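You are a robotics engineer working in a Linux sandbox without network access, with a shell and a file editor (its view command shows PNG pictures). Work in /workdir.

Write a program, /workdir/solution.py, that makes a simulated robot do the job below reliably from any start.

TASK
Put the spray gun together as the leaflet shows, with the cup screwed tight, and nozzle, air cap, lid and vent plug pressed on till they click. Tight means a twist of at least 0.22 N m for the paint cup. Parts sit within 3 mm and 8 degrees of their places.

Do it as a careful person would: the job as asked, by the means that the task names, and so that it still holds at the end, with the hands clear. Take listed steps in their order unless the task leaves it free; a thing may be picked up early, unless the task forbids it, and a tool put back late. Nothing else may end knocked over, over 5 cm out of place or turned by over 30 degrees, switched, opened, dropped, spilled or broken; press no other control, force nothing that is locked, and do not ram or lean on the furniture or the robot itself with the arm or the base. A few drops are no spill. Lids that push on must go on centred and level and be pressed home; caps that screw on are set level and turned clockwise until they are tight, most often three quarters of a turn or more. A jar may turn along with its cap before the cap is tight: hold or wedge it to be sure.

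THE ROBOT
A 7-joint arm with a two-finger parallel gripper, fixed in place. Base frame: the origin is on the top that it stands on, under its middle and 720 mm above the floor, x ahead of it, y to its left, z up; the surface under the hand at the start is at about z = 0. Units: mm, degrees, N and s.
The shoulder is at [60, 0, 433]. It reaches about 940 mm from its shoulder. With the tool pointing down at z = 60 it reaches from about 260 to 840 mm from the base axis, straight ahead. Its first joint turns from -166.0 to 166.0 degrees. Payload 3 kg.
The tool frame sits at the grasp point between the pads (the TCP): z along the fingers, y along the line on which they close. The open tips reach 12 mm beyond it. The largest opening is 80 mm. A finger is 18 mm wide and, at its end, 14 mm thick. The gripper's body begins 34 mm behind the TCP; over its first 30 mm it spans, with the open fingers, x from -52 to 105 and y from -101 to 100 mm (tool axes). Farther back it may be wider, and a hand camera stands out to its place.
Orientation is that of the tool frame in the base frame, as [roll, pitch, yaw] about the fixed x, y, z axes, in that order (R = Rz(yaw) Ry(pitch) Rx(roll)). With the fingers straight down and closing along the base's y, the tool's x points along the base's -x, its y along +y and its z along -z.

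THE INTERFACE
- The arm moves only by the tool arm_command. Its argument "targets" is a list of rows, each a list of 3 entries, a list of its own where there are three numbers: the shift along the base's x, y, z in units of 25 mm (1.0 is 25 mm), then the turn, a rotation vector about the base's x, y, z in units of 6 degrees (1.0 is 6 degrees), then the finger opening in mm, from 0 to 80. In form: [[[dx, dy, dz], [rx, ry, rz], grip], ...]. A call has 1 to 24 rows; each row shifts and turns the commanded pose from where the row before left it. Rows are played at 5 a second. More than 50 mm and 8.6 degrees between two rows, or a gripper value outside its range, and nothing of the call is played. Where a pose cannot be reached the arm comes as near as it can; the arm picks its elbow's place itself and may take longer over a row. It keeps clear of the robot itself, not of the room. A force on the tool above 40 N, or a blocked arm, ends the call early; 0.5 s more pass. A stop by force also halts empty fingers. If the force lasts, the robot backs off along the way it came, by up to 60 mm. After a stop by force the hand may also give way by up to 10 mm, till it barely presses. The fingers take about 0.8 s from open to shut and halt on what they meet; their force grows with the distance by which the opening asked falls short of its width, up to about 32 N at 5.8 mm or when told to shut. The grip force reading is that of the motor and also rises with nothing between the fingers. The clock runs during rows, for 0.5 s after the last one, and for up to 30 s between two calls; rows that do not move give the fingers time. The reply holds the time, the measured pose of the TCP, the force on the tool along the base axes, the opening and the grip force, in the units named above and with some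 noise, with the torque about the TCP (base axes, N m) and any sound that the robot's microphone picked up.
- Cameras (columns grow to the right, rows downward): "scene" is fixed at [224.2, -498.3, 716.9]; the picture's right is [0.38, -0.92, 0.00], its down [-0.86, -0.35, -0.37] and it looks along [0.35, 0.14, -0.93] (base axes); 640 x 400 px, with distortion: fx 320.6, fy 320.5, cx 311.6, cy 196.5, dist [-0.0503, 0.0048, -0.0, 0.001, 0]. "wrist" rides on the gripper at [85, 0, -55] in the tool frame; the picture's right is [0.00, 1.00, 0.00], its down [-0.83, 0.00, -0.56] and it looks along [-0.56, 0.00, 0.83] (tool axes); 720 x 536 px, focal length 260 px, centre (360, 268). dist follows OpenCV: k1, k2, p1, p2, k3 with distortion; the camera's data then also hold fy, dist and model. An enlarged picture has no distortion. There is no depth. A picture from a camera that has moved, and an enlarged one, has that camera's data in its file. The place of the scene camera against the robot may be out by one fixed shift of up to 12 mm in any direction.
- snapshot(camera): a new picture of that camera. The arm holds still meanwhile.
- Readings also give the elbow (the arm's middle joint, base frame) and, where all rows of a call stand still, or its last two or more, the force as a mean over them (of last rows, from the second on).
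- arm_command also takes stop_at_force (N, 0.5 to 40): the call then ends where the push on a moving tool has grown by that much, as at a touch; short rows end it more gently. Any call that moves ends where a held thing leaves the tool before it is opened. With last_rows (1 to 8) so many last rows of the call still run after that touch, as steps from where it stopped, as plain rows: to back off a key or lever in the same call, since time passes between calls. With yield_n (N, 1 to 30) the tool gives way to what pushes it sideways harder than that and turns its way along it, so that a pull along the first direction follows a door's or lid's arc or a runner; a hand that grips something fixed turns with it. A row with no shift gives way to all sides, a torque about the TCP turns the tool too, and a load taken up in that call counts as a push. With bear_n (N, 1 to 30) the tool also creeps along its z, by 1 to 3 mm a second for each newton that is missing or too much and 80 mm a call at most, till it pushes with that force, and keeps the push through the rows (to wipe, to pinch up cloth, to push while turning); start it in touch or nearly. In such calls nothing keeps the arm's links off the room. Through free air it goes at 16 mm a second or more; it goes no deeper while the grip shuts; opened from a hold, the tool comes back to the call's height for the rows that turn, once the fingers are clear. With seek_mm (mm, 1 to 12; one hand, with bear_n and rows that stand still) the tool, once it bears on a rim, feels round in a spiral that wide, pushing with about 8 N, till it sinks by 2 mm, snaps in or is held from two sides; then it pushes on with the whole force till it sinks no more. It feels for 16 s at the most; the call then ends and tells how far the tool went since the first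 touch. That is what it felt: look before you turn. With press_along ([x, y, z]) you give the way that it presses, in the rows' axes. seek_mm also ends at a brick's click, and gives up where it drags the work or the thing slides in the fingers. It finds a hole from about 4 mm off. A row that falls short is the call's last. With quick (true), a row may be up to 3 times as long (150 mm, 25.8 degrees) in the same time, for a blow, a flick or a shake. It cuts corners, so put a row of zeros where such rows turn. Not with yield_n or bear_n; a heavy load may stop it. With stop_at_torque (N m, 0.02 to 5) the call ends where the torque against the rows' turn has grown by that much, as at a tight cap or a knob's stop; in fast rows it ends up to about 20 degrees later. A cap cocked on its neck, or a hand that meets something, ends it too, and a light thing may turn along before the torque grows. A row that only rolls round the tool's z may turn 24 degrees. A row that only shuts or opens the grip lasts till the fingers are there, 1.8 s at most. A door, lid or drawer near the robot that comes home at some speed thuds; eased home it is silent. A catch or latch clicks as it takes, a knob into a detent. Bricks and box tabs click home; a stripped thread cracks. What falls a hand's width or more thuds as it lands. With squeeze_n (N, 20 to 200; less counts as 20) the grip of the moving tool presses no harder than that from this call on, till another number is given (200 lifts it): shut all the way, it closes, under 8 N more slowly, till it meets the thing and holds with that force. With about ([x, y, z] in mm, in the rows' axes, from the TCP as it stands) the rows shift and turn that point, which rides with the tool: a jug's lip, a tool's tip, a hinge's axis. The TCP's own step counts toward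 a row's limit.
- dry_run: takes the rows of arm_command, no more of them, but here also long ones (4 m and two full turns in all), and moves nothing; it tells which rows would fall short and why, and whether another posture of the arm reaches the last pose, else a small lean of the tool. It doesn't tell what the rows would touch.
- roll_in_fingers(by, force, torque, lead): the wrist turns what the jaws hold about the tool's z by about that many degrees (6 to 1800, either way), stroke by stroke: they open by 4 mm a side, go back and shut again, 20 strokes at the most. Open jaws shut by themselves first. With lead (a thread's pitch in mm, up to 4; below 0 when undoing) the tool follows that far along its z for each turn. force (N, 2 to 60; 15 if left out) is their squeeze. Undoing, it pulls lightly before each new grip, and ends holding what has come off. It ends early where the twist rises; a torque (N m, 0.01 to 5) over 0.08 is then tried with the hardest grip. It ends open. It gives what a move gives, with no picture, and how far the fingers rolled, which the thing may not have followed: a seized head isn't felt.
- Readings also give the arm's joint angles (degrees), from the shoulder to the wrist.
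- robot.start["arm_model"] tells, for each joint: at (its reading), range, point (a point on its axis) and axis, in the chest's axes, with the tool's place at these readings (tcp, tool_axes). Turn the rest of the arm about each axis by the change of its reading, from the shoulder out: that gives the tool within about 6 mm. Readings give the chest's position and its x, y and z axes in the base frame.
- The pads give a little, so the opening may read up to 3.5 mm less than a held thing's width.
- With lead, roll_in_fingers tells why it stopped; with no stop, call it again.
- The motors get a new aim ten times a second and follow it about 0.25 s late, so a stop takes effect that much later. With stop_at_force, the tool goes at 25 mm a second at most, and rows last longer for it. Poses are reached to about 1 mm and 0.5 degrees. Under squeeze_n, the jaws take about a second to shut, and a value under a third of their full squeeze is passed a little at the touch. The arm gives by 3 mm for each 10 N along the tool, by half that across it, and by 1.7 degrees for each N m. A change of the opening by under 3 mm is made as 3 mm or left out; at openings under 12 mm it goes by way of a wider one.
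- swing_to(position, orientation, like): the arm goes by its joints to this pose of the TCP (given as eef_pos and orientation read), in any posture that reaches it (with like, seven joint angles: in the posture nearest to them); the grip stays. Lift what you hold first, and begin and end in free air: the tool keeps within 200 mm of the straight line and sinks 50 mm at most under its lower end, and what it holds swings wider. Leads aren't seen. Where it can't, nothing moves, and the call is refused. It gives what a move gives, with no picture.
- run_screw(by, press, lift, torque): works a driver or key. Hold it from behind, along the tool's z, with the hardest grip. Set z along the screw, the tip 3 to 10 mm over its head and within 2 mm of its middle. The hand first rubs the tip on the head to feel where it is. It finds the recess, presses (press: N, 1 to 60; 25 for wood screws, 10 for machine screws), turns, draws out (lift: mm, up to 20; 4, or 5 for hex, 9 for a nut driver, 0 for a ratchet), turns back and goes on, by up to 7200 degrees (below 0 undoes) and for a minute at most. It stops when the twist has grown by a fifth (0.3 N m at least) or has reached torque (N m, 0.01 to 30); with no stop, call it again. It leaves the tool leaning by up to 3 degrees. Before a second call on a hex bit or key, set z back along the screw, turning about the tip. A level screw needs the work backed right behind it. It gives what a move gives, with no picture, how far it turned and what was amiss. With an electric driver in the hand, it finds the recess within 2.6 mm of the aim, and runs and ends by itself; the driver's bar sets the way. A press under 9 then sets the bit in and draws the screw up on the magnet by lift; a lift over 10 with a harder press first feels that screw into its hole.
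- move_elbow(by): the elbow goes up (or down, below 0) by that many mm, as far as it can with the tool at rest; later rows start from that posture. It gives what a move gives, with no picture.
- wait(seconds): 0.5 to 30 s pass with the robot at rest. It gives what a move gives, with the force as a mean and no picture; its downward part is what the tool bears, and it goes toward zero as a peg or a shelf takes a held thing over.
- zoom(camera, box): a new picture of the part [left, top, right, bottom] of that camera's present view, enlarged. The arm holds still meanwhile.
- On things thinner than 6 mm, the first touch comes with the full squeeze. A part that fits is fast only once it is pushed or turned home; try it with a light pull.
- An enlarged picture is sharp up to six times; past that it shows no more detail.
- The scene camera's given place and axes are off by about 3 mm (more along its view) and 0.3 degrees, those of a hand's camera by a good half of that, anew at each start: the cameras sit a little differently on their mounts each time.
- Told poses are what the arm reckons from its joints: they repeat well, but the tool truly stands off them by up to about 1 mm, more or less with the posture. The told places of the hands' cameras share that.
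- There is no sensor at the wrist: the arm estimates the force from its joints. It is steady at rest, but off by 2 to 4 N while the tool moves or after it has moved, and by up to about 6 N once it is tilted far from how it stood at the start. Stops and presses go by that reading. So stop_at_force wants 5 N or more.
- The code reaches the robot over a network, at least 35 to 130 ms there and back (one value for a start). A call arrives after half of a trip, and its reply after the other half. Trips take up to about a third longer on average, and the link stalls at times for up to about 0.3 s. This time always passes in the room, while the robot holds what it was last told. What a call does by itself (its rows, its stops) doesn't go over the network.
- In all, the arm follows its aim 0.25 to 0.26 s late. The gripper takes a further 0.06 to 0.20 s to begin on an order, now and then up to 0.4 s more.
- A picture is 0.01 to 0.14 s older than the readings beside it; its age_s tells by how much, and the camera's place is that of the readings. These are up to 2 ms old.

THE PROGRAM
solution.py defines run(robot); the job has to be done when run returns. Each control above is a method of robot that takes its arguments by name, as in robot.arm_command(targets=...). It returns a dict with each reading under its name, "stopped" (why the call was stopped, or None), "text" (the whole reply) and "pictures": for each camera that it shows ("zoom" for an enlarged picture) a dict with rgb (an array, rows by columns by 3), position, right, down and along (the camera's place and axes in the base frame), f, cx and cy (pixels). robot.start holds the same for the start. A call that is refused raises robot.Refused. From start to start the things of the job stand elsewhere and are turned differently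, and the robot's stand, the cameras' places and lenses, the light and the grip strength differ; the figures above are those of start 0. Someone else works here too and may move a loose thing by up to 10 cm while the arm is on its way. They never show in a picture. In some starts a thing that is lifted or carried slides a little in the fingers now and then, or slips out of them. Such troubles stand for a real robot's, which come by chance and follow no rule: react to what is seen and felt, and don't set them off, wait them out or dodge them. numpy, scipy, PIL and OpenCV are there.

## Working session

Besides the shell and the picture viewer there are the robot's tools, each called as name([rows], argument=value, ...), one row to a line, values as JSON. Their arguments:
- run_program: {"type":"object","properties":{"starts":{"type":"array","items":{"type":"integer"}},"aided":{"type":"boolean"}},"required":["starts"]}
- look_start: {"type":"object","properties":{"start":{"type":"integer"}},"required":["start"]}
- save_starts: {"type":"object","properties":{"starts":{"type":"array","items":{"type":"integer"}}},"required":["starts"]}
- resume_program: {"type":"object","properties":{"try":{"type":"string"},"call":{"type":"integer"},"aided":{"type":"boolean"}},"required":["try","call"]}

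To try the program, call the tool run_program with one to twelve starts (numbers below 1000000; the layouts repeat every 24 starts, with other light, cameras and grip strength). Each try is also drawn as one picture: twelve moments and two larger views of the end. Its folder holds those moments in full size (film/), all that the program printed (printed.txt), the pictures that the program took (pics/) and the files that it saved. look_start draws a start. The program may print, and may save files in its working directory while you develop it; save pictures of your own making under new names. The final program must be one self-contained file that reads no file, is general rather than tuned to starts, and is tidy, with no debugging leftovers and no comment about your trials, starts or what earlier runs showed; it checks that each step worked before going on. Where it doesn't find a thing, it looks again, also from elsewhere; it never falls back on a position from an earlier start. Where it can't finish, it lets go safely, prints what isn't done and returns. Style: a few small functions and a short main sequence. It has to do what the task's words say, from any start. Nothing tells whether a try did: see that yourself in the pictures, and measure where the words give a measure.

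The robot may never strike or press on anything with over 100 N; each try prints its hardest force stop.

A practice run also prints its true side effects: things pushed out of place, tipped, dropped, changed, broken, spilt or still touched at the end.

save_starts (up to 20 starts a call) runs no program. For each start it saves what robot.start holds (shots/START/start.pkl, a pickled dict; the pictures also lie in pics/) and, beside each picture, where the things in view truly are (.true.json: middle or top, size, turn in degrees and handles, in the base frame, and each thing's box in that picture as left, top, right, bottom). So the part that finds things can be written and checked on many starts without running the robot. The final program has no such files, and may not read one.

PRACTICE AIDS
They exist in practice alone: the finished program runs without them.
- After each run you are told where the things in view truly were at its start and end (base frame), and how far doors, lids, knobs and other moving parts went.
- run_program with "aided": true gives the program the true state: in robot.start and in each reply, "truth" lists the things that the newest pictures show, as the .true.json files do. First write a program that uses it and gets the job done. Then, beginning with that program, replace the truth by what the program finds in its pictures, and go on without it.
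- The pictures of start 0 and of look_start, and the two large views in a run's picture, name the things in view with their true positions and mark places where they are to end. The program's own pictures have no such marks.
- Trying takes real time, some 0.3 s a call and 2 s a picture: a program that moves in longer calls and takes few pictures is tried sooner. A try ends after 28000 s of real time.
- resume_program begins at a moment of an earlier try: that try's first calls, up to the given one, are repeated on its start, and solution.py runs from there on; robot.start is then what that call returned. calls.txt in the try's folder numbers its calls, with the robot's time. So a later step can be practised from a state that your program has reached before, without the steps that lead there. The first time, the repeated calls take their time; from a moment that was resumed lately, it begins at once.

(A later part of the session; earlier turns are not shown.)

```bash
cd /workdir; ls; ls runs 2>/dev/null | tail -5; wc -l src/*
```

```text
data
dev
pics
runs
shots
solution.py
src
start0
tmp
031_start79
031_start80
031_start81
031_start82
031_start83
   104 src/10_geometry.py
   120 src/20_kinematics.py
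   175 src/30_room.py
    64 src/35_picture.py
   143 src/36_shapes.py
    29 src/37_models.py
    45 src/38_bench.py
   117 src/39_parts.py
   199 src/40_arm.py
   178 src/45_finding.py
   214 src/50_planning.py
   281 src/60_looking.py
   172 src/65_handling.py
   175 src/70_assembling.py
    33 src/80_main.py
  2049 total
```

```bash
cd /workdir; cat src/10_geometry.py src/20_kinematics.py src/30_room.py
```

```text
"""Put the spray gun together: nozzle, air cap, strainer, seal, cup, sieve, lid, vent plug.

Units are mm, N and degrees (joint angles in radians). A pose is a 4 x 4 matrix.
"""
from collections import Counter, namedtuple
from copy import copy
from functools import cached_property
from operator import itemgetter

import cv2
import numpy as np
from scipy.linalg import block_diag
from scipy.spatial.transform import Rotation

X, Y, Z = np.eye(3)
BASE = np.eye(4)


class Trouble(Exception):
    """A step did not go as planned."""


class NoWay(Trouble):
    """The arm finds no way to a place."""


# ---------------------------------------------------------------- geometry

def norm(v):
    return np.linalg.norm(v, axis=-1)


def unit(v):
    v = np.asarray(v, float)
    return v / np.maximum(norm(v), 1e-9)[..., None]


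def heading(degrees):
    return np.array([np.cos(np.radians(degrees)), np.sin(np.radians(degrees)), 0.0])


def angle_between(a, b):
    return np.degrees(np.arccos(np.clip((unit(a) * unit(b)).sum(-1), -1, 1)))


def shift(offset):
    pose = np.eye(4)
    pose[:3, 3] = offset
    return pose


def spin(axis, degrees):
    pose = np.eye(4)
    pose[:3, :3] = Rotation.from_rotvec(np.multiply(axis, degrees), degrees=True).as_matrix()
    return pose


def frame(origin, z, x=None):
    """The pose at origin with this z axis, and its x axis as near to x as can be."""
    z = unit(z)
    if x is None or norm(np.cross(z, x)) < 1e-6:
        x = X if abs(z[0]) < 0.9 else Y
    y = unit(np.cross(z, x))
    pose = shift(origin)
    pose[:3, :3] = np.column_stack([np.cross(y, z), y, z])
    return pose


def inverse(pose):
    return np.linalg.inv(pose)


def carry(pose, points):
    """Points given in the pose's frame, in the outer frame."""
    return np.asarray(points, float) @ pose[:3, :3].T + pose[:3, 3]


def local(pose, points):
    """Points of the outer frame, in the pose's frame."""
    return (np.asarray(points, float) - pose[:3, 3]) @ pose[:3, :3]


def difference(start, end):
    """The shift and the rotation vector (degrees) that lead from one pose to the other."""
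    turn = Rotation.from_matrix(end[:3, :3] @ start[:3, :3].T).as_rotvec(degrees=True)
    return end[:3, 3] - start[:3, 3], turn


def moved(pose, move, turn):
    """The pose, shifted and turned about its own origin by a rotation vector (degrees)."""
    return shift(pose[:3, 3] + move) @ spin(turn, 1) @ shift(-pose[:3, 3]) @ pose


def in_steps(start, end, step, turn):
    """The poses after start on the straight way to end, at most step mm and turn degrees apart."""
    move, rotation = difference(start, end)
    count = int(max(norm(move) / step, norm(rotation) / turn)) + 1
    return [moved(start, move * k / count, rotation * k / count) for k in range(1, count + 1)]


def grid(*values):
    return np.stack(np.meshgrid(*values, indexing="ij"), -1).reshape(-1, len(values)).astype(float)


# ---------------------------------------------------------------- the arm's kinematics and shape

SHOULDER = np.array([60.0, 0.0, 433.0])
UPPER_ARM = np.array([82.5, 0.0, 316.0])
FOREARM = np.array([-82.5, 0.0, 384.0])
WRIST_TO_TCP = np.array([-88.0, 0.0, 207.0])
JOINT_AXES = (2, 1, 2, 1, 2, 1, 2)
JOINT_RANGE = np.radians([[-164, 164], [-99, 99], [-164, 164], [6, 174], [-164, 164], [-33, 179], [-209, 119]])

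# Balls (x, y, z, radius) that fill each link, in that link's frame.
LINK_BALLS = [np.array(balls, float) for balls in (
    [(0, 0, -190, 60), (0, 0, -130, 58), (0, -30, -60, 58), (0, -70, 0, 58), (0, 0, 0, 58)],
    [(0, 70, 0, 58), (0, 35, 60, 58), (0, 0, 120, 58), (0, 0, 180, 58)],
    [(0, 0, 235, 58), (45, 30, 280, 55), (82, 55, 316, 55)],
    [(0, 0, 0, 55), (0, -55, 0, 55), (-40, -30, 40, 55), (-82, 0, 75, 58), (-82, 0, 120, 58)],
    [(0, 0, -230, 58), (0, 35, -190, 50), (0, 70, -150, 40), (0, 85, -110, 36), (0, 90, -70, 36),
     (0, 85, -30, 42), (0, 80, 0, 50), (0, 35, 0, 52)],
    [(0, 0, 0, 54), (-45, 0, 0, 52), (-52, 0, -38, 48), (-90, 0, -45, 52), (-88, 0, -10, 50), (-88, 0, 25, 50)])]
HAND_BALLS = np.vstack([
    grid([-16, 0, 16], np.linspace(-96, 96, 15), [-39], [8]),
    grid([0], np.linspace(-80, 80, 7), [-58, -84], [27]),
    grid([-47], [-14, 0, 14], [-50], [8]), grid([-40], [-8, 8], [-58, -72], [17]),
    grid([91], [-7, 7], [-62], [20]),
    [(65, 0, -78, 11), (45, 0, -86, 11), (0, 0, -135, 54), (0, -55, -127, 30), (0, -78, -122, 24), (0, 70, -118, 16),
     (0, 92, -105, 16)]])
FINGER_BALLS = np.vstack([
    grid([-9, -3, 3, 9], [0, 7, 14], [12], [0]), grid([-9, 9], [0, 14], [6, 0, -7], [0]),
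    grid([-3, 3], [7], [5, -3], [6]), grid([-4, 4], [15], [-14], [7]), grid([-4, 4], [20], [-26], [8])])
LINK_MARGIN = 8.0


def twist(frames, axis, angle):
    """Rotation matrices, turned about one of their own axes."""
    i, j = (axis + 1) % 3, (axis + 2) % 3
    cos, sin = np.cos(angle)[:, None], np.sin(angle)[:, None]
    out = frames.copy()
    out[..., i] = cos * frames[..., i] + sin * frames[..., j]
    out[..., j] = cos * frames[..., j] - sin * frames[..., i]
    return out


def link_frames(postures):
    """Axes and origins of the seven links for an array of postures; the last is the tool."""
    axes, frames = [], np.tile(np.eye(3), (len(postures), 1, 1))
    for axis, angle in zip(JOINT_AXES, postures.T):
        frames = twist(frames, axis, angle)
        axes.append(frames)
    shoulder = np.tile(SHOULDER, (len(postures), 1))
    elbow = shoulder + axes[2] @ UPPER_ARM
    wrist = elbow + axes[3] @ FOREARM
    return axes, [shoulder, shoulder, shoulder, elbow, wrist, wrist, wrist + axes[5] @ WRIST_TO_TCP]


def postures_for(pose):
    """The postures that reach a tool pose, sampled over the last joint."""
    q7 = np.radians(np.arange(-205.0, 118.0, 4.0))
    sixth = twist(np.tile(pose[:3, :3], (len(q7), 1, 1)), 2, -q7)
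    reach = pose[:3, 3] - sixth @ WRIST_TO_TCP - SHOULDER
    a, b = norm(UPPER_ARM), norm(FOREARM)
    seen = np.einsum("nij,ni->nj", sixth, reach)
    with np.errstate(invalid="ignore"):
        q4 = np.radians(angle_between(UPPER_ARM, FOREARM)) + np.arccos((norm(reach) ** 2 - a * a - b * b) / (2 * a * b))
        across = UPPER_ARM[0] * np.cos(q4) - UPPER_ARM[2] * np.sin(q4) + FOREARM[0]
        along = UPPER_ARM[0] * np.sin(q4) + UPPER_ARM[2] * np.cos(q4) + FOREARM[2]
        roll = np.arcsin(-seen[:, 1] / across)
    found = []
    for q5 in (roll, np.pi - roll):
        q6 = np.arctan2(across * np.cos(q5), along) - np.arctan2(seen[:, 0], seen[:, 2])
        third = twist(twist(twist(sixth, 1, -q6), 2, -q5), 1, -q4)
        for side in (1, -1):
            q1 = np.arctan2(side * third[:, 1, 2], side * third[:, 0, 2])
            q2 = side * np.arccos(np.clip(third[:, 2, 2], -1, 1))
            q3 = np.arctan2(side * third[:, 2, 1], -side * third[:, 2, 0])
            found.append(np.column_stack([q1, q2, q3, q4, q5, q6, q7]))
    found = np.vstack(found)
    middle = JOINT_RANGE.mean(1)
    found = (found[np.isfinite(found).all(1)] - middle + np.pi) % (2 * np.pi) - np.pi + middle
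    return found[joint_room(found) > 0]


def joint_room(postures):
    """How far the nearest joint limit is, in degrees."""
    return np.degrees(np.minimum(postures - JOINT_RANGE[:, 0], JOINT_RANGE[:, 1] - postures).min(-1))


def follow(postures, pose):
    """Move the postures as little as possible to a tool pose nearby; tells which of them got there."""
    for _ in range(6):
        axes, origins = link_frames(postures)
        hinges = [frames[:, :, axis] for frames, axis in zip(axes, JOINT_AXES)]
        jacobian = np.stack([np.hstack([np.cross(hinge, origins[6] - origin), 200 * hinge])
                             for hinge, origin in zip(hinges, origins)], -1)
        turn = Rotation.from_matrix(pose[:3, :3] @ axes[6].transpose(0, 2, 1)).as_rotvec()
        error = np.hstack([pose[:3, 3] - origins[6], 200 * turn])
        normal = jacobian @ jacobian.transpose(0, 2, 1) + 30 * np.eye(6)
        step = (jacobian.transpose(0, 2, 1) @ np.linalg.solve(normal, error[..., None]))[..., 0]
        postures = postures + step / np.maximum(1, np.abs(step).max(1, keepdims=True) / 0.3)
    return postures, norm(error) < 1.0


def hand_balls(opening):
    """The hand and both fingers as balls in the tool frame."""
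    finger = FINGER_BALLS + [0, opening / 2, 0, 0]
    return np.vstack([HAND_BALLS, finger, finger * [1, -1, 1, 1]])


def link_balls(postures, tool_balls):
    """For each link, the centres (postures, balls, 3) and the radii of its balls."""
    return [(np.einsum("nij,kj->nki", frames, balls[:, :3]) + origin[:, None], balls[:, 3])
            for frames, origin, balls in zip(*link_frames(postures), LINK_BALLS + [tool_balls])]


def strain(postures):
    """A cost that favours postures with the elbow up, a straight wrist and room at the limits."""
    room = np.degrees(np.minimum(postures - JOINT_RANGE[:, 0], JOINT_RANGE[:, 1] - postures))
    cramped = (np.maximum(0, 1 - room / [25, 15, 25, 12, 25, 20, 25]) ** 2).sum(1)
    stretched = np.maximum(0, 1 - (np.degrees(postures[:, 3]) - 27) / 25) ** 2
    return 3 * cramped + 3 * stretched + 0.25 * postures[:, 2] ** 2 + 0.2 * postures[:, 4] ** 2


# ---------------------------------------------------------------- obstacles and paths

Block = namedtuple("Block", "pose half round")


def box(pose, low, high):
    low, high = np.array(low, float), np.array(high, float)
    return Block(pose @ shift((low + high) / 2), (high - low) / 2, False)


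def rod(pose, start, end, radius):
    start, end = np.array(start, float), np.array(end, float)
    return Block(pose @ frame((start + end) / 2, end - start), np.array([radius, radius, norm(end - start) / 2]), True)


def block_distance(block, points):
    p = np.abs(local(block.pose, points))
    if block.round:
        over = np.column_stack([np.hypot(p[:, 0], p[:, 1]), p[:, 2]]) - block.half[1:]
    else:
        over = p - block.half
    return norm(np.maximum(over, 0)) + np.minimum(over.max(1), 0)


def gap_to(blocks, centres, radii, far=40.0):
    """For each set of balls (sets, balls, 3), its clearance from the blocks, up to far."""
    points, radii = centres.reshape(-1, 3), np.tile(radii, len(centres))
    low, high = (points - radii[:, None] - far).T.copy(), (points + radii[:, None] + far).T.copy()
    gaps = np.full(len(points), far)
    for block in blocks:
        middle, extent = block.pose[:3, 3], np.abs(block.pose[:3, :3]) @ block.half
        near = np.flatnonzero(low[2] < middle[2] + extent[2])
        for k in range(3):
            near = near[(low[k, near] < middle[k] + extent[k]) & (high[k, near] > middle[k] - extent[k])]
        if len(near):
            gaps[near] = np.minimum(gaps[near], block_distance(block, points[near]) - radii[near])
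    return gaps.reshape(len(centres), -1).min(1)


def shadowed(eye, points, blocks):
    """Which points lie behind one of the blocks, seen from the eye."""
    hidden = np.zeros(len(points), bool)
    for block in blocks:
        start, ends = local(block.pose, eye), local(block.pose, points)
        with np.errstate(divide="ignore", invalid="ignore"):
            times = (np.array([-block.half, block.half])[:, None] - start) / (ends - start)
        enter, leave = times.min(0).max(1), times.max(0).min(1)
        hidden |= (enter < leave) & (leave > 0) & (enter < 1)
    return hidden


STAND = [box(BASE, (-198, -130, 72), (149, 219, 101)), rod(BASE, (10, 0, 0), (10, 0, 75), 115),
         rod(BASE, (-160, 172, 100), (-160, 172, 1300), 28), rod(BASE, (-160, 172, 100), (-160, 172, 116), 46),
         rod(BASE, (60, 0, 100), (60, 0, 240), 72), box(BASE, (-98, -92, 100), (70, 92, 200))]
CLUTTER_HEIGHT = 40.0


class Room:
    """Everything that the arm has to keep clear of, as named lists of blocks."""

    def __init__(self, scene_camera):
        self.things = {"stand": STAND, "table": [box(BASE, (-2000, -2000, -200), (2000, 2000, 0))],
                       "scene camera": [box(shift(scene_camera), (-45, -45, -35), (45, 45, 400))]}
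        self.random = np.random.default_rng(0)

    def blocks(self, without=()):
        return [block for name, blocks in self.things.items() if name not in without for block in blocks]

    def tool_gap(self, poses, balls, without=()):
        """The clearance of balls that ride on the tool, for an array of tool poses."""
        if not len(poses):
            return np.zeros(0)
        centres = np.einsum("nij,kj->nki", poses[:, :3, :3], balls[:, :3]) + poses[:, None, :3, 3]
        return gap_to(self.blocks(without), centres, balls[:, 3], far=15.0)

    def arm_gap(self, postures, tool_balls, with_tool=True):
        """The clearance of the arm from the room and from itself, for an array of postures."""
        links = link_balls(postures, tool_balls)

        def joined(*which):
            return np.concatenate([links[k][0] for k in which], 1), np.concatenate([links[k][1] for k in which])

        def apart(one, other):
            return (norm(one[0][:, :, None] - other[0][:, None]) - one[1][:, None] - other[1]).min((1, 2))

        big = tool_balls[:, 3] > 10
        hand = links[6][0][:, big], links[6][1][big]
        gaps = [gap_to(self.blocks(), *joined(2, 3, 4, 5)) - LINK_MARGIN,
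                apart(joined(4, 5), joined(0, 1)), apart(hand, joined(0, 1, 2, 3)) - 5,
                apart(hand, (links[4][0][:, :4], links[4][1][:4])) + 10]
        if with_tool:
            gaps.append(gap_to(self.blocks(), *links[6]))
        return np.min(gaps, 0)

    def route(self, start, goal, tool_balls):
        """Postures between which the arm can swing freely from start to goal, or None."""
        def gap(postures):
            axes, origins = link_frames(postures)
            lowest = (axes[6][:, 2] @ tool_balls[:, :3].T - tool_balls[:, 3]).min(1) + origins[6][:, 2]
            return np.minimum(self.arm_gap(postures, tool_balls), np.maximum(lowest - CLUTTER_HEIGHT, 3))

        at_ends = gap(np.array([start, goal]))

        def free(a, b):
            steps = np.linspace(a, b, int(np.degrees(np.abs(b - a).max()) / 1.5) + 2)
            from_ends = np.degrees(np.abs(steps[:, None] - [start, goal]).max(2))
            needed = np.minimum(18.0, (at_ends - 1.5 + 0.5 * from_ends).min(1))
            return all((gap(steps[k]) >= needed[k]).all() for k in (slice(2, None, 5), slice(None)) if len(steps[k]))

        path = [start, goal] if free(start, goal) else self.grow_trees(start, goal, free)
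        if path is None:
            return None
        short = [0]
        while short[-1] < len(path) - 1:
            here = short[-1]
            short.append(next(k for k in range(len(path) - 1, here, -1) if k == here + 1 or free(path[here], path[k])))
        return [path[k] for k in short]

    def grow_trees(self, start, goal, free):
        """Grow a tree of postures from each end until the two meet."""
        trees = [[[start]], [[goal]]]
        for count in range(1, 700):
            own, other = trees[count % 2], trees[1 - count % 2]
            aim = start + self.random.random() * (goal - start) + self.random.normal(0, 0.35 + count / 500, 7)
            aim = np.clip(aim, JOINT_RANGE[:, 0] + 0.08, JOINT_RANGE[:, 1] - 0.08)
            branch = min(own, key=lambda b: norm(b[-1] - aim))
            new = branch[-1] + unit(aim - branch[-1]) * min(norm(aim - branch[-1]), self.random.uniform(0.2, 0.9))
            if not free(branch[-1], new):
                continue
            own.append(branch + [new])
            for meeting in sorted(other, key=lambda b: norm(b[-1] - new))[:2]:
                if free(new, meeting[-1]):
                    path = own[-1] + meeting[::-1]
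                    return path if count % 2 == 0 else path[::-1]
        return None

    def low_way(self, start, end, turn, tool_balls):
        """Tool poses from start to end, turning as given and no higher than the things in between ask for, or None."""
        move = end[:3, 3] - start[:3, 3]
        shares = np.linspace(0, 1, int(max(norm(move[:2]) / 19, norm(turn) / 6)) + 2)
        poses = np.array([moved(start, share * move, share * turn) for share in shares])
        poses[:, 2, 3] = CLUTTER_HEIGHT - (poses[:, 2, :3] @ tool_balls[:, :3].T - tool_balls[:, 3]).min(1)
        blocked = np.arange(len(poses))
        for _ in range(35):
            blocked = blocked[self.tool_gap(poses[blocked], tool_balls) < 14]
            poses[blocked, 2, 3] += 10
        heights = np.concatenate([[start[2, 3]], poses[:, 2, 3], [end[2, 3]]])
        apart = np.abs(np.arange(len(heights)) - np.arange(1, len(heights) - 1)[:, None])
        poses[:, 2, 3] = (heights - 18 * np.maximum(apart - 1, 0)).max(1)
        way = [start] + [pose for a, b in zip([start, *poses], [*poses, end]) for pose in in_steps(a, b, 27, 7)]
        gaps = self.tool_gap(np.array(way), tool_balls)
        return way if gaps.min() > min(6, gaps[0], gaps[-1]) - 1 else None

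    def postures_along(self, poses, tool_balls, first=None):
        """The postures from which straight moves lead through the poses, the postures they end in, and their costs."""
        first = postures = postures_for(poses[0]) if first is None else first
        costs = strain(first)
        for k, pose in enumerate(poses):
            if not len(postures):
                break
            after, there = follow(postures, pose) if k else (postures, True)
            gaps = self.arm_gap(after, tool_balls, with_tool=False)
            good = there & (joint_room(after) > 2.5) & (gaps > 0) & (np.abs(after - postures).max(1) < 0.8)
            costs = np.maximum(costs, strain(after) + np.maximum(0, 1 - gaps / 20))
            first, postures, costs = first[good], after[good], costs[good]
        return first, postures, costs


def is_gentle(start, goal):
    """Whether the tool stays near the straight line in a swing from one posture to the other."""
    tool = link_frames(np.linspace(start, goal, 13))[1][6]
    straight = np.linspace(tool[0], tool[-1], 13)
    return norm(tool - straight).max() < 110 and tool[:, 2].min() > straight[:, 2].min() - 25
```

```bash
cd /workdir; cat src/35_picture.py src/36_shapes.py src/37_models.py src/38_bench.py src/39_parts.py
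```

```text
# ---------------------------------------------------------------- pictures

TABLE_COLOUR = np.array([192.0, 176.0, 136.0])


def hand_blocks(tool, opening):
    """The parts of the hand that its camera sees."""
    blocks = [box(tool, (-22, -105, -100), (22, 105, -33))]
    for side in (BASE, spin(Z, 180)):
        finger = tool @ side @ shift((0, opening / 2, 0))
        blocks += [box(finger, (-9.4, -0.3, -7.6), (9.4, 15.5, 12.4)),
                   box(finger @ shift((0, 9, -7)) @ spin(X, 25), (-11.5, -1, -40), (11.5, 11, 4))]
    return blocks


class Picture:
    """A picture without distortion, and the camera that took it."""

    def __init__(self, shot):
        self.rgb, self.f, self.centre = np.ascontiguousarray(shot["rgb"]), shot["f"], np.array([shot["cx"], shot["cy"]])
        self.pose = frame(shot["position"], shot["along"], np.array(shot["right"]))
        self.tool, self.opening, self.table_colour = None, 0.0, TABLE_COLOUR
        if "dist" in shot:
            lens = np.array([[self.f, 0, shot["cx"]], [0, self.f, shot["cy"]], [0, 0, 1]])
            self.rgb = cv2.undistort(self.rgb, lens, np.array(shot["dist"], float))

    @property
    def eye(self):
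        return self.pose[:3, 3]

    def project(self, points):
        seen = local(self.pose, points)
        return self.f * seen[..., :2] / np.maximum(seen[..., 2:], 1.0) + self.centre

    def rays(self, pixels):
        flat = (np.asarray(pixels, float) - self.centre) / self.f
        return unit(np.concatenate([flat, np.ones_like(flat[..., :1])], -1) @ self.pose[:3, :3].T)

    def at_height(self, pixels, z):
        rays = self.rays(pixels)
        return self.eye + rays * (z - self.eye[2]) / np.minimum(rays[..., 2:], -1e-3)

    @cached_property
    def smooth(self):
        return cv2.GaussianBlur(16 * np.sqrt(self.rgb.astype(np.float32) + 4), (0, 0), 1.0)

    def likeness(self, shades, shrink=1.0):
        """How well each pixel obeys the rules of one of the shades, from -1 to 1."""
        small = cv2.resize(cv2.GaussianBlur(self.rgb, (0, 0), 0.7), None, fx=1 / shrink, fy=1 / shrink, interpolation=cv2.INTER_AREA)
        red, green, blue = np.moveaxis(np.log((small + 8.0) / (self.table_colour + 8.0)), 2, 0)
        tones = np.dstack([red - green, blue - green, green, np.ones_like(green)])
        return np.max([(tones @ np.transpose(rules)).min(2) for rules in shades], 0).clip(-1, 1).astype(np.float32)

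    def hidden(self, points, covers=()):
        """Which points lie behind the robot's own hand or behind one of the blocks."""
        return shadowed(self.eye, points, list(covers) + ([] if self.tool is None else hand_blocks(self.tool, self.opening)))

    def shows(self, points, covers=()):
        return self.holds(self.project(points), 12) & ~self.hidden(points, covers)

    def holds(self, pixels, border=2):
        return ((pixels > border) & (pixels < np.array(self.rgb.shape[1::-1]) - 1 - border)).all(-1)


# ---------------------------------------------------------------- shapes, and fitting them to pictures

class Lathe:
    """A solid of revolution about the z axis of its pose, given by the (radius, height) corners of its outline."""

    CELL = 0.1

    def __init__(self, outline, pose=BASE):
        self.outline, self.pose = np.array(outline, float), pose
        self.low = self.outline[:, 1].min() - 1
        corners = (self.outline - [0, self.low]) / self.CELL
        self.section = np.zeros(corners.max(0).astype(int)[::-1] + 10, np.uint8)
        cv2.fillPoly(self.section, [corners.round().astype(np.int32)], 1)
        self.section = cv2.erode(self.section, np.ones((5, 5), np.uint8)) > 0

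    def at(self, pose):
        other = copy(self)
        other.pose = pose @ self.pose
        return other

    def contains(self, points):
        p = local(self.pose, points)
        rows = np.clip((p[..., 2] - self.low) / self.CELL, 0, self.section.shape[0] - 1).astype(int)
        columns = np.minimum(np.hypot(p[..., 0], p[..., 1]) / self.CELL, self.section.shape[1] - 1).astype(int)
        return self.section[rows, columns]

    def surface(self, spacing):
        """Points all over it."""
        rings = np.vstack([np.linspace(a, b, int(norm(b - a) / spacing) + 2) for a, b in zip(self.outline, self.outline[1:])])
        angles = [np.linspace(0, 2 * np.pi, int(2 * np.pi * radius / spacing) + 2) for radius, _ in rings]
        return carry(self.pose, np.vstack([np.column_stack([radius * np.cos(a), radius * np.sin(a), 0 * a + height])
                                           for (radius, height), a in zip(rings, angles)]))

    def edges(self, eye):
        """Points on the circles at the corners and on the limbs seen from the eye, and their tangents."""
        x, y, z = local(self.pose, eye)
        points, tangents = [], []
        for radius, height in self.outline[self.outline[:, 0] > 0]:
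            angles = np.linspace(0, 2 * np.pi, 12 + 4 * int(radius / 1.3), endpoint=False)
            points.append(np.column_stack([radius * np.cos(angles), radius * np.sin(angles), 0 * angles + height]))
            tangents.append(np.column_stack([-np.sin(angles), np.cos(angles), 0 * angles]))
        for (r0, h0), (r1, h1) in zip(self.outline, self.outline[1:]):
            cosine = (r0 + (r1 - r0) * (z - h0) / (h1 - h0)) / np.hypot(x, y) if h1 - h0 > 1.7 else 1
            if abs(cosine) < 1:
                for angle in np.arctan2(y, x) + np.array([-1, 1]) * np.arccos(cosine):
                    ends = np.array([[r * np.cos(angle), r * np.sin(angle), h] for r, h in ((r0, h0), (r1, h1))])
                    points.append(np.linspace(*ends, int((h1 - h0) / 1.3) + 2)[1:-1])
                    tangents.append(np.tile(unit(ends[1] - ends[0]), (len(points[-1]), 1)))
        return carry(self.pose, np.vstack(points)), np.vstack(tangents) @ self.pose[:3, :3].T


class Shape:
    """A rigid thing: lathes and straight edges that can be seen, and blocks and screens (lathes) that only hide them."""

    def __init__(self, lathes=(), lines=(), blocks=(), screens=()):
        self.lathes, self.lines, self.blocks, self.screens = lathes, np.array(lines, float), blocks, screens
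        self.middle = carry(lathes[0].pose, Z * lathes[0].outline[:, 1].mean()) if lathes else self.lines.mean((0, 1))

    def contains(self, points):
        inside = np.zeros(points.shape[:-1], bool)
        for lathe in (*self.lathes, *self.screens):
            inside |= lathe.contains(points)
        for block in self.blocks:
            inside |= block_distance(block, points.reshape(-1, 3)).reshape(inside.shape) < 0
        return inside

    def in_sight(self, points, eye):
        """Which points of its surface the eye can see."""
        sight = points[:, None] + unit(eye - points)[:, None] * np.cumsum(np.linspace(0.3, 3.0, 60))[:, None]
        return ~self.contains(sight).any(1)

    def edges(self, eye):
        """The points and tangents of the edges that the eye can see."""
        found = [lathe.edges(eye) for lathe in self.lathes]
        found += [(np.linspace(a, b, 10), np.tile(unit(b - a), (10, 1))) for a, b in self.lines]
        points, tangents = (np.vstack(column) for column in zip(*found))
        seen = self.in_sight(points, eye)
        return points[seen], tangents[seen]


def edge_evidence(picture, shape, pose, reach, covers):
    """Look across each visible edge of the shape for steps in colour, up to reach mm away.

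    Gives how each edge point moves across its edge with the pose, and the offsets (mm) and strengths of the steps.
    """
    points, tangents = shape.edges(local(pose, picture.eye))
    points, tangents = carry(pose, points), tangents @ pose[:3, :3].T
    pixels = picture.project(points)
    run = picture.project(points + 0.1 * tangents) - pixels
    scale = picture.f / norm(points - picture.eye)
    keep = picture.holds(pixels, 4) & (norm(run) > 0.03 * scale) & ~picture.hidden(points, covers)
    points, pixels, run, scale = points[keep], pixels[keep], unit(run[keep]), scale[keep]
    if not len(points):
        return np.zeros((0, 6)), np.zeros((0, 3)), np.zeros((0, 3)), scale
    across = run[:, ::-1] * [1, -1]
    half = int(reach * scale.mean()) + 4
    spots = (pixels[:, None, None] + np.arange(-half, half + 1)[:, None, None] * across[:, None, None]
             + np.linspace(-1, 1, 5)[:, None] * np.clip(0.4 * scale, 1, 3)[:, None, None, None] * run[:, None, None])
    spots = spots.reshape(len(points), -1, 2).astype(np.float32)
    colours = cv2.remap(picture.smooth, spots, None, cv2.INTER_LINEAR, borderMode=cv2.BORDER_REPLICATE)
    colours = colours.reshape(len(points), -1, 5, 3).mean(2)
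    steps = norm(colours[:, 2:] - colours[:, :-2])
    before, here, after = steps[:, :-2], steps[:, 1:-1], steps[:, 2:]
    peaks = np.where((here > before) & (here >= after), here, 0)
    offsets = np.arange(2 - half, half - 1) + 0.5 * (after - before) / np.maximum(2 * here - before - after, 1e-6)
    best = np.argsort(-peaks, axis=1)[:, :3]
    offsets, peaks = np.take_along_axis(offsets, best, 1), np.take_along_axis(peaks, best, 1)
    slopes = np.column_stack([((picture.project(points + 0.1 * axis) - pixels) * across).sum(1) for axis in (X, Y, Z)])
    slopes /= 0.1 * scale[:, None]
    slopes = np.hstack([slopes, np.radians(np.cross(points - pose[:3, 3], slopes))])
    return slopes, offsets / scale[:, None], peaks ** 2 / (peaks ** 2 + 8.0 ** 2), scale


def fit(shape, guess, pictures, slack, reach=3.0, covers=(), size_doubt=0.03, axes=BASE):
    """The pose near the guess at which the shape's edges lie on those in the pictures, and the share that do.

    slack is how far the guess may be off: along the x, y, z of axes in mm, then about them in degrees. In each
    picture the shape may seem larger or smaller by size_doubt, so that its size says little about its distance.
    """
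    sights = np.array([carry(guess, shape.middle) - picture.eye for picture in pictures]) * size_doubt
    prior = block_diag(*(axes[:3, :3] / np.square(part) @ axes[:3, :3].T for part in (slack[:3], slack[3:])), np.eye(len(pictures)))
    pose, sizes, share = guess, np.zeros(len(pictures)), 0.0
    for width in reach * np.array([1, 0.6, 0.35, 0.2, 0.1]):
        evidence = [edge_evidence(picture, shape, shift(size * sight) @ pose, max(1.5 * width, 0.8), covers)
                    for picture, size, sight in zip(pictures, sizes, sights)]
        slopes, offsets, strengths, scales = (np.concatenate(column) for column in zip(*evidence))
        if len(slopes) < 12:
            return pose, 0.0
        own_picture = np.repeat(np.eye(len(pictures)), [len(found[0]) for found in evidence], axis=0)
        slopes = np.hstack([slopes, own_picture * (slopes[:, :3] @ sights.T)])
        sigma = np.maximum(0.5 * width, np.hypot(0.12, 0.6 / scales))[:, None]
        gone, step = np.concatenate([*difference(guess, pose), sizes]), np.zeros(len(prior))
        for _ in range(5):
            votes = strengths * np.exp(-0.5 * ((offsets - (slopes @ step)[:, None]) / sigma) ** 2)
            weights = votes / (votes.sum(1, keepdims=True) + 0.15) / sigma ** 2 / 10
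            step = np.linalg.solve(slopes.T * weights.sum(1) @ slopes + prior,
                                   slopes.T @ (weights * offsets).sum(1) - prior @ gone)
        pose, sizes = moved(pose, step[:3], step[3:6]), sizes + step[6:]
        misses = (offsets - (slopes @ step)[:, None]) / np.hypot(0.25, 0.8 / scales)[:, None]
        share = (strengths * np.exp(-0.5 * misses ** 2)).max(1).mean()
    return pose, share


# ---------------------------------------------------------------- the gun and the finger pads

# The gun's frame: origin on the table under the inlet, x along the barrel to the nose, z up.
BARREL = frame((0, 0, 125), X, Y)
GUN = Shape(
    [Lathe([(0, -97.5), (6.9, -97.5), (7.9, -96.5), (7.9, -77.5), (10.8, -77.5), (11.8, -76.5), (11.8, 30.7),
            (17.3, 30.7), (17.3, 37.5), (13.45, 37.5), (13.45, 44.9), (12.45, 45.9), (6.3, 45.9), (5.25, 44.9),
            (5.25, 37.8), (0, 37.8)], BARREL),
     Lathe([(0, 125), (13.75, 125), (13.75, 146.3), (9.4, 146.3), (9.4, 158.6), (7.9, 160.1), (6.1, 160.1),
            (6.1, 140), (0, 140)])],
    blocks=[rod(BASE, (23.5, 0, 125), (29.5, 0, 125), 21.5), rod(BASE, (-47, 0, 125), (-47, -26, 125), 7.5),
            box(BASE, (-92, -3.5, 150), (-58, 3.5, 162)), box(BASE, (-68, -3.5, 135), (-58, 3.5, 162)),
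            box(BASE, (-72, -11, 60), (-42, 11, 118))])

# The edges of one dark finger pad that the hand camera sees, with y from the pad's face.
PAD_EDGES = np.array([[(8.77, 1.2, 9.3), (8.77, 7.5, 9.3)], [(8.77, 1, -5.64), (8.77, 7.5, -5.64)],
                      [(-8.77, 0.7, -5.64), (-8.77, 7, -5.64)], [(8.77, 9.29, 8), (8.77, 9.29, -4)],
                      [(7, 8.17, -5.64), (-6, 8.17, -5.64)], [(-8.77, -0.05, -4.5), (-8.77, -0.05, 0)]])


def mount_from_pads(picture):
    """The true place of the camera on the tool, from a picture of the two pads, and how well they fit."""
    pad = PAD_EDGES + [0, picture.opening / 2, 0]
    tool, picture.tool = picture.tool, None
    seen, share = fit(Shape(lines=np.vstack([pad, pad * [1, -1, 1]])), tool, [picture], (3, 3, 3, 0.17, 0.17, 0.17), 7, size_doubt=0)
    picture.tool = tool
    return inverse(seen) @ picture.pose, share


# ---------------------------------------------------------------- the bench round the gun

def gun_blocks(gun):
    blocks = [rod(gun @ BARREL, (0, 0, start), (0, 0, end), radius) for start, end, radius in
              ((-98, 30, 12), (23.5, 30, 21.5), (30, 37.5, 17.4), (37.5, 46, 13.5))]
    return blocks + [
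        rod(gun, (0, 0, 125), (0, 0, 146.3), 14), rod(gun, (0, 0, 146), (0, 0, 160), 9.5),
        rod(gun, (-47, 0, 125), (-47, -26, 125), 8), box(gun, (-94, -4, 135), (-57, 4, 163)),
        box(gun @ shift((-56, 0, 120)) @ spin(Y, 14), (-14, -11, -92), (14, 11, 0)),
        box(gun, (-38, -5, 50), (-17, 5, 115)), box(gun, (-96, -19, 0), (-60, 16, 34))]


def fixture_blocks(gun):
    """The gun's foot plate, the jig with its peg and the tray with its rails."""
    blocks = [box(gun, (-123, -40, 0), (37, 40, 5)), box(gun, (-350, -80, 0), (-190, 40, 18)),
              rod(gun, (-270, -55, 18), (-270, -55, 26), 12.5), rod(gun, (-270, -55, 26), (-270, -55, 35), 8),
              box(gun, (175, -55, 0), (325, 15, 18))]
    blocks += [rod(gun, (x, y, 5), (x, y, 9), 6) for x in (-111, 26) for y in (-30, 30)]
    return blocks + [box(gun, (200, -31, 18), (230, -9, 21)), box(gun, (270, -35, 18), (310, -5, 21))]


class Bench:
    """The gun and the fixed things round it."""

    def __init__(self, room, gun):
        self.gun = gun = frame(gun[:3, 3] * [1, 1, 0], Z, gun[:3, 0])
        self.fixtures = fixture_blocks(gun)
        room.things.update(gun=gun_blocks(gun), fixtures=self.fixtures, wall=[box(gun, (-2000, 435, 0), (2000, 900, 2000))])

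    def on_table(self, points):
        p = local(self.gun, points)
        return (np.abs(p[..., 0] - 10) < 670) & (p[..., 1] > -395) & (p[..., 1] < 430)

    def height_under(self, point):
        """The height of the table, or of the fixture on it, at a point."""
        tops = [block.pose[2, 3] + block.half[2] for block in self.fixtures
                if block_distance(block, [(point[0], point[1], block.pose[2, 3])])[0] < 0]
        return max(tops, default=0.0) + 0.5


def leaflet_blocks(foot):
    return [box(foot @ spin(X, -27), (-216, -5, -5), (216, 25, 303)), box(foot, (-216, 120, 0), (216, 205, 255)),
            box(foot, (-216, 60, 0), (216, 130, 125))]


# ---------------------------------------------------------------- the parts

Grasp = namedtuple("Grasp", "cost held")
PAD_MIDDLE, PAD_HALF = 3.2 * Z, 8.8

# A part's place in the gun's frame, and distances from there along its axis: where it is clear of all that is on
# the gun, where it meets its socket, how near it stays on by itself, and how near the grip can bring it.
Seat = namedtuple("Seat", "pose clear meets stays proud")

# How the fingers press a part home: the height of the face they bear on, and their opening.
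Press = namedtuple("Press", "face opening")


class Part:
    """A part of the gun. Its frame has the origin at the end that goes on first, and z back along its axis.

    tilts are the angles from upright at which it can rest. band is the (from, to, radius) stretch where the fingers
    hold it. leans are the best angle between the fingers and the way it goes on, and the largest at which the hand
    camera still sees it go on.
    """

    def __init__(self, name, outline, tilts, band, leans, seat, press=None, clicks=False, horns=False):
        self.name, self.tilts, self.band, self.leans, self.seat, self.press = name, tilts, band, leans, seat, press
        self.shape, self.clicks = Shape([Lathe(outline)]), clicks
        self.outline = np.array(outline + [(3, 35)] * horns, float)
        (self.radius, self.length), self.width = self.outline.max(0), 2 * band[2]
        self.size = 0.75 * np.hypot(self.radius, self.length / 2)
        self.cloud = self.shape.lathes[0].surface(self.size / 28)
        self.cloud = self.cloud[self.cloud[:, 2] < 22.1] if horns else self.cloud
        self.rolls = (0, 180) if horns else range(0, 360, 15)
        self.slices = [(26, 35, 15.5)] * horns
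        for a, b in zip(outline, outline[1:]):
            steps = np.linspace(a, b, int(abs(b[0] - a[0]) / 4) + 2)
            self.slices += [(p[1], q[1], max(p[0], q[0])) for p, q in zip(steps, steps[1:]) if q[1] > p[1]]

    def middle(self, pose):
        return carry(pose, (0, 0, self.length / 2))

    def corners(self, pose, margin=0.0):
        sides = [-self.radius - margin, self.radius + margin]
        return carry(pose, grid(sides, sides, [-margin, self.length + margin]))

    def blocks(self, pose):
        return [rod(pose, (0, 0, low), (0, 0, high), radius) for low, high, radius in self.slices]

    @cached_property
    def skin(self):
        """Points round its outside."""
        rings = {(h, radius) for low, high, radius in self.slices for h in np.linspace(low, high, int((high - low) / 12) + 2)}
        return np.array([radius * heading(angle) + h * Z for h, radius in rings for angle in range(0, 360, 15)])

    def balls(self, pose):
        return np.column_stack([carry(pose, self.skin[::2]), np.zeros(len(self.skin) // 2)])

    def lying(self, tilt):
        """Its pose at that tilt on a level surface through the origin, with its middle on the z axis."""
        axis = carry(spin(Y, tilt), Z)
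        return frame(-axis * X * self.length / 2 - Z * (self.outline @ [-axis[0], axis[2]]).min(), axis, Y)

    @cached_property
    def grasps(self):
        """For each lean of the fingers, the ways to hold it, the best first. The fingers close along its x."""
        low, high, radius = self.band
        half, found = (high - low) / 2, {}
        offsets = grid(np.arange(-half - 11, half + 11, max(0.4, half / 8)), np.arange(-9, 9.1, 1.0))
        for lean in np.arange(-135, 136, 7.5):
            aside, _, ahead = spin(Y, lean)[:3, :3].T
            middles = offsets @ [ahead, aside]
            band = middles[:, None] + np.linspace(-half, half, 90)[:, None] * ahead
            touching = np.abs(band).max(2) < PAD_HALF - 0.4
            touch = touching.mean(1) * 2 * half / min(2 * half, 14)
            off_middle = norm((band * touching[..., None]).sum(1)) / np.maximum(touching.sum(1), 1)
            costs = 5 * np.maximum(0, 1 - touch) + (off_middle / 7) ** 2 + (offsets[:, 0] / max(half, 20)) ** 2 / 3
            found[lean] = [Grasp(costs[k], frame(PAD_MIDDLE + middles[k] + (low + half) * ahead, -ahead, Y))
                           for k in np.argsort(costs) if touch[k] > 0.5]
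        return found


def upright(height):
    return shift((0, 0, height))


NOZZLE = Part(
    "nozzle", [(0, 0), (4, 0), (5, 1), (5, 7.8), (9.35, 7.8), (9.35, 18.65), (6.9, 18.65), (2.05, 21.2), (1.75, 25.75),
               (0, 25.75)],
    (0, 57, 90, 137), (8, 18.6, 9.4), (-90, 60), Seat(BARREL @ upright(38.2), 8, 8, 5.6, 3), Press(18.65, 14), clicks=True)
CAP = Part(
    "air cap", [(13.6, 22), (13.6, 1), (14.6, 0), (17.2, 0), (17.2, 22.05), (16.9, 26.1), (2.8, 26.1), (2.8, 22)],
    (0, 90, 147), (1, 25, 17.2), (-90, 15), Seat(BARREL @ upright(38), 26, 8, 3.8, 0), Press(35, 14), clicks=True, horns=True)
STRAINER = Part(
    "strainer", [(0, 0), (5.7, 0), (5.7, 11.5), (8.5, 11.5), (8.5, 13.3), (5.45, 13.3), (5.45, 37.5), (0, 37.5)],
    (0, 97, 180), (14, 37.5, 5.5), (0, 75), Seat(upright(149.2), 11.5, 11.5, 5, 0))
SEAL = Part(
    "seal", [(9.9, 4.5), (9.9, 0), (14.5, 0), (14.5, 4.5), (9.9, 4.5)],
    (0, 90), (0, 4.5, 14.5), (0, 60), Seat(upright(146.5), 41, 15, 11.5, 1), Press(4.5, 22))
CUP = Part(
    "cup", [(10.9, 20), (10.9, 0), (14.6, 0), (14.6, 20.2), (25.1, 32.9), (25.1, 81.9), (22.8, 81.9), (22.8, 34)],
    (0, 72, 90, 180), (34, 81, 25.1), (60, 105), Seat(upright(151), 36, 11, 6.5, 4))
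SIEVE = Part(
    "sieve", [(0, 0), (16.5, 0), (21, 18), (24.8, 18), (24.8, 20), (19.45, 20), (14.75, 2.2), (4.5, 2.2), (4.5, 31.8),
              (0, 31.8)],
    (0, 65, 150, 180), (21.5, 31.8, 4.5), (0, 60), Seat(upright(215), 18, 10, 5, 0))
LID = Part(
    "lid", [(25.3, 8), (25.3, 0), (28.4, 0), (28.4, 10), (8.5, 31.2), (8.5, 36.1), (4.9, 36.1), (3.9, 35.1), (3.9, 28)],
    (0, 127, 180), (0, 10, 28.4), (0, 75), Seat(upright(225), 23, 11, 5.5, 0), Press(36.1, 3), clicks=True)
PLUG = Part(
    "vent plug", [(0, 0), (2.6, 0), (3.55, 1), (3.55, 8), (7.85, 8), (7.85, 19.8), (0, 19.8)],
    (0, 58, 90, 180), (8, 19.8, 7.9), (45, 75), Seat(upright(253.1), 8, 8, 5.0, 3), Press(19.8, 3), clicks=True)
PARTS = [NOZZLE, CAP, STRAINER, SEAL, CUP, SIEVE, LID, PLUG]

# The two square horns on the face of the air cap.
HORN_CORNERS = grid((9.2, 14.8), (-3.1, 3.1), (27.3, 33.9))
HORNS = Shape(lines=[carry(side, (a, b)) for side in (BASE, spin(Z, 180)) for a in HORN_CORNERS for b in HORN_CORNERS
                     if (a < b).sum() == 1 and (a <= b).all()],
              blocks=[box(side, (9.5, -2.8, 26), (14.5, 2.8, 33.6)) for side in (BASE, spin(Z, 180))], screens=CAP.shape.lathes)
```

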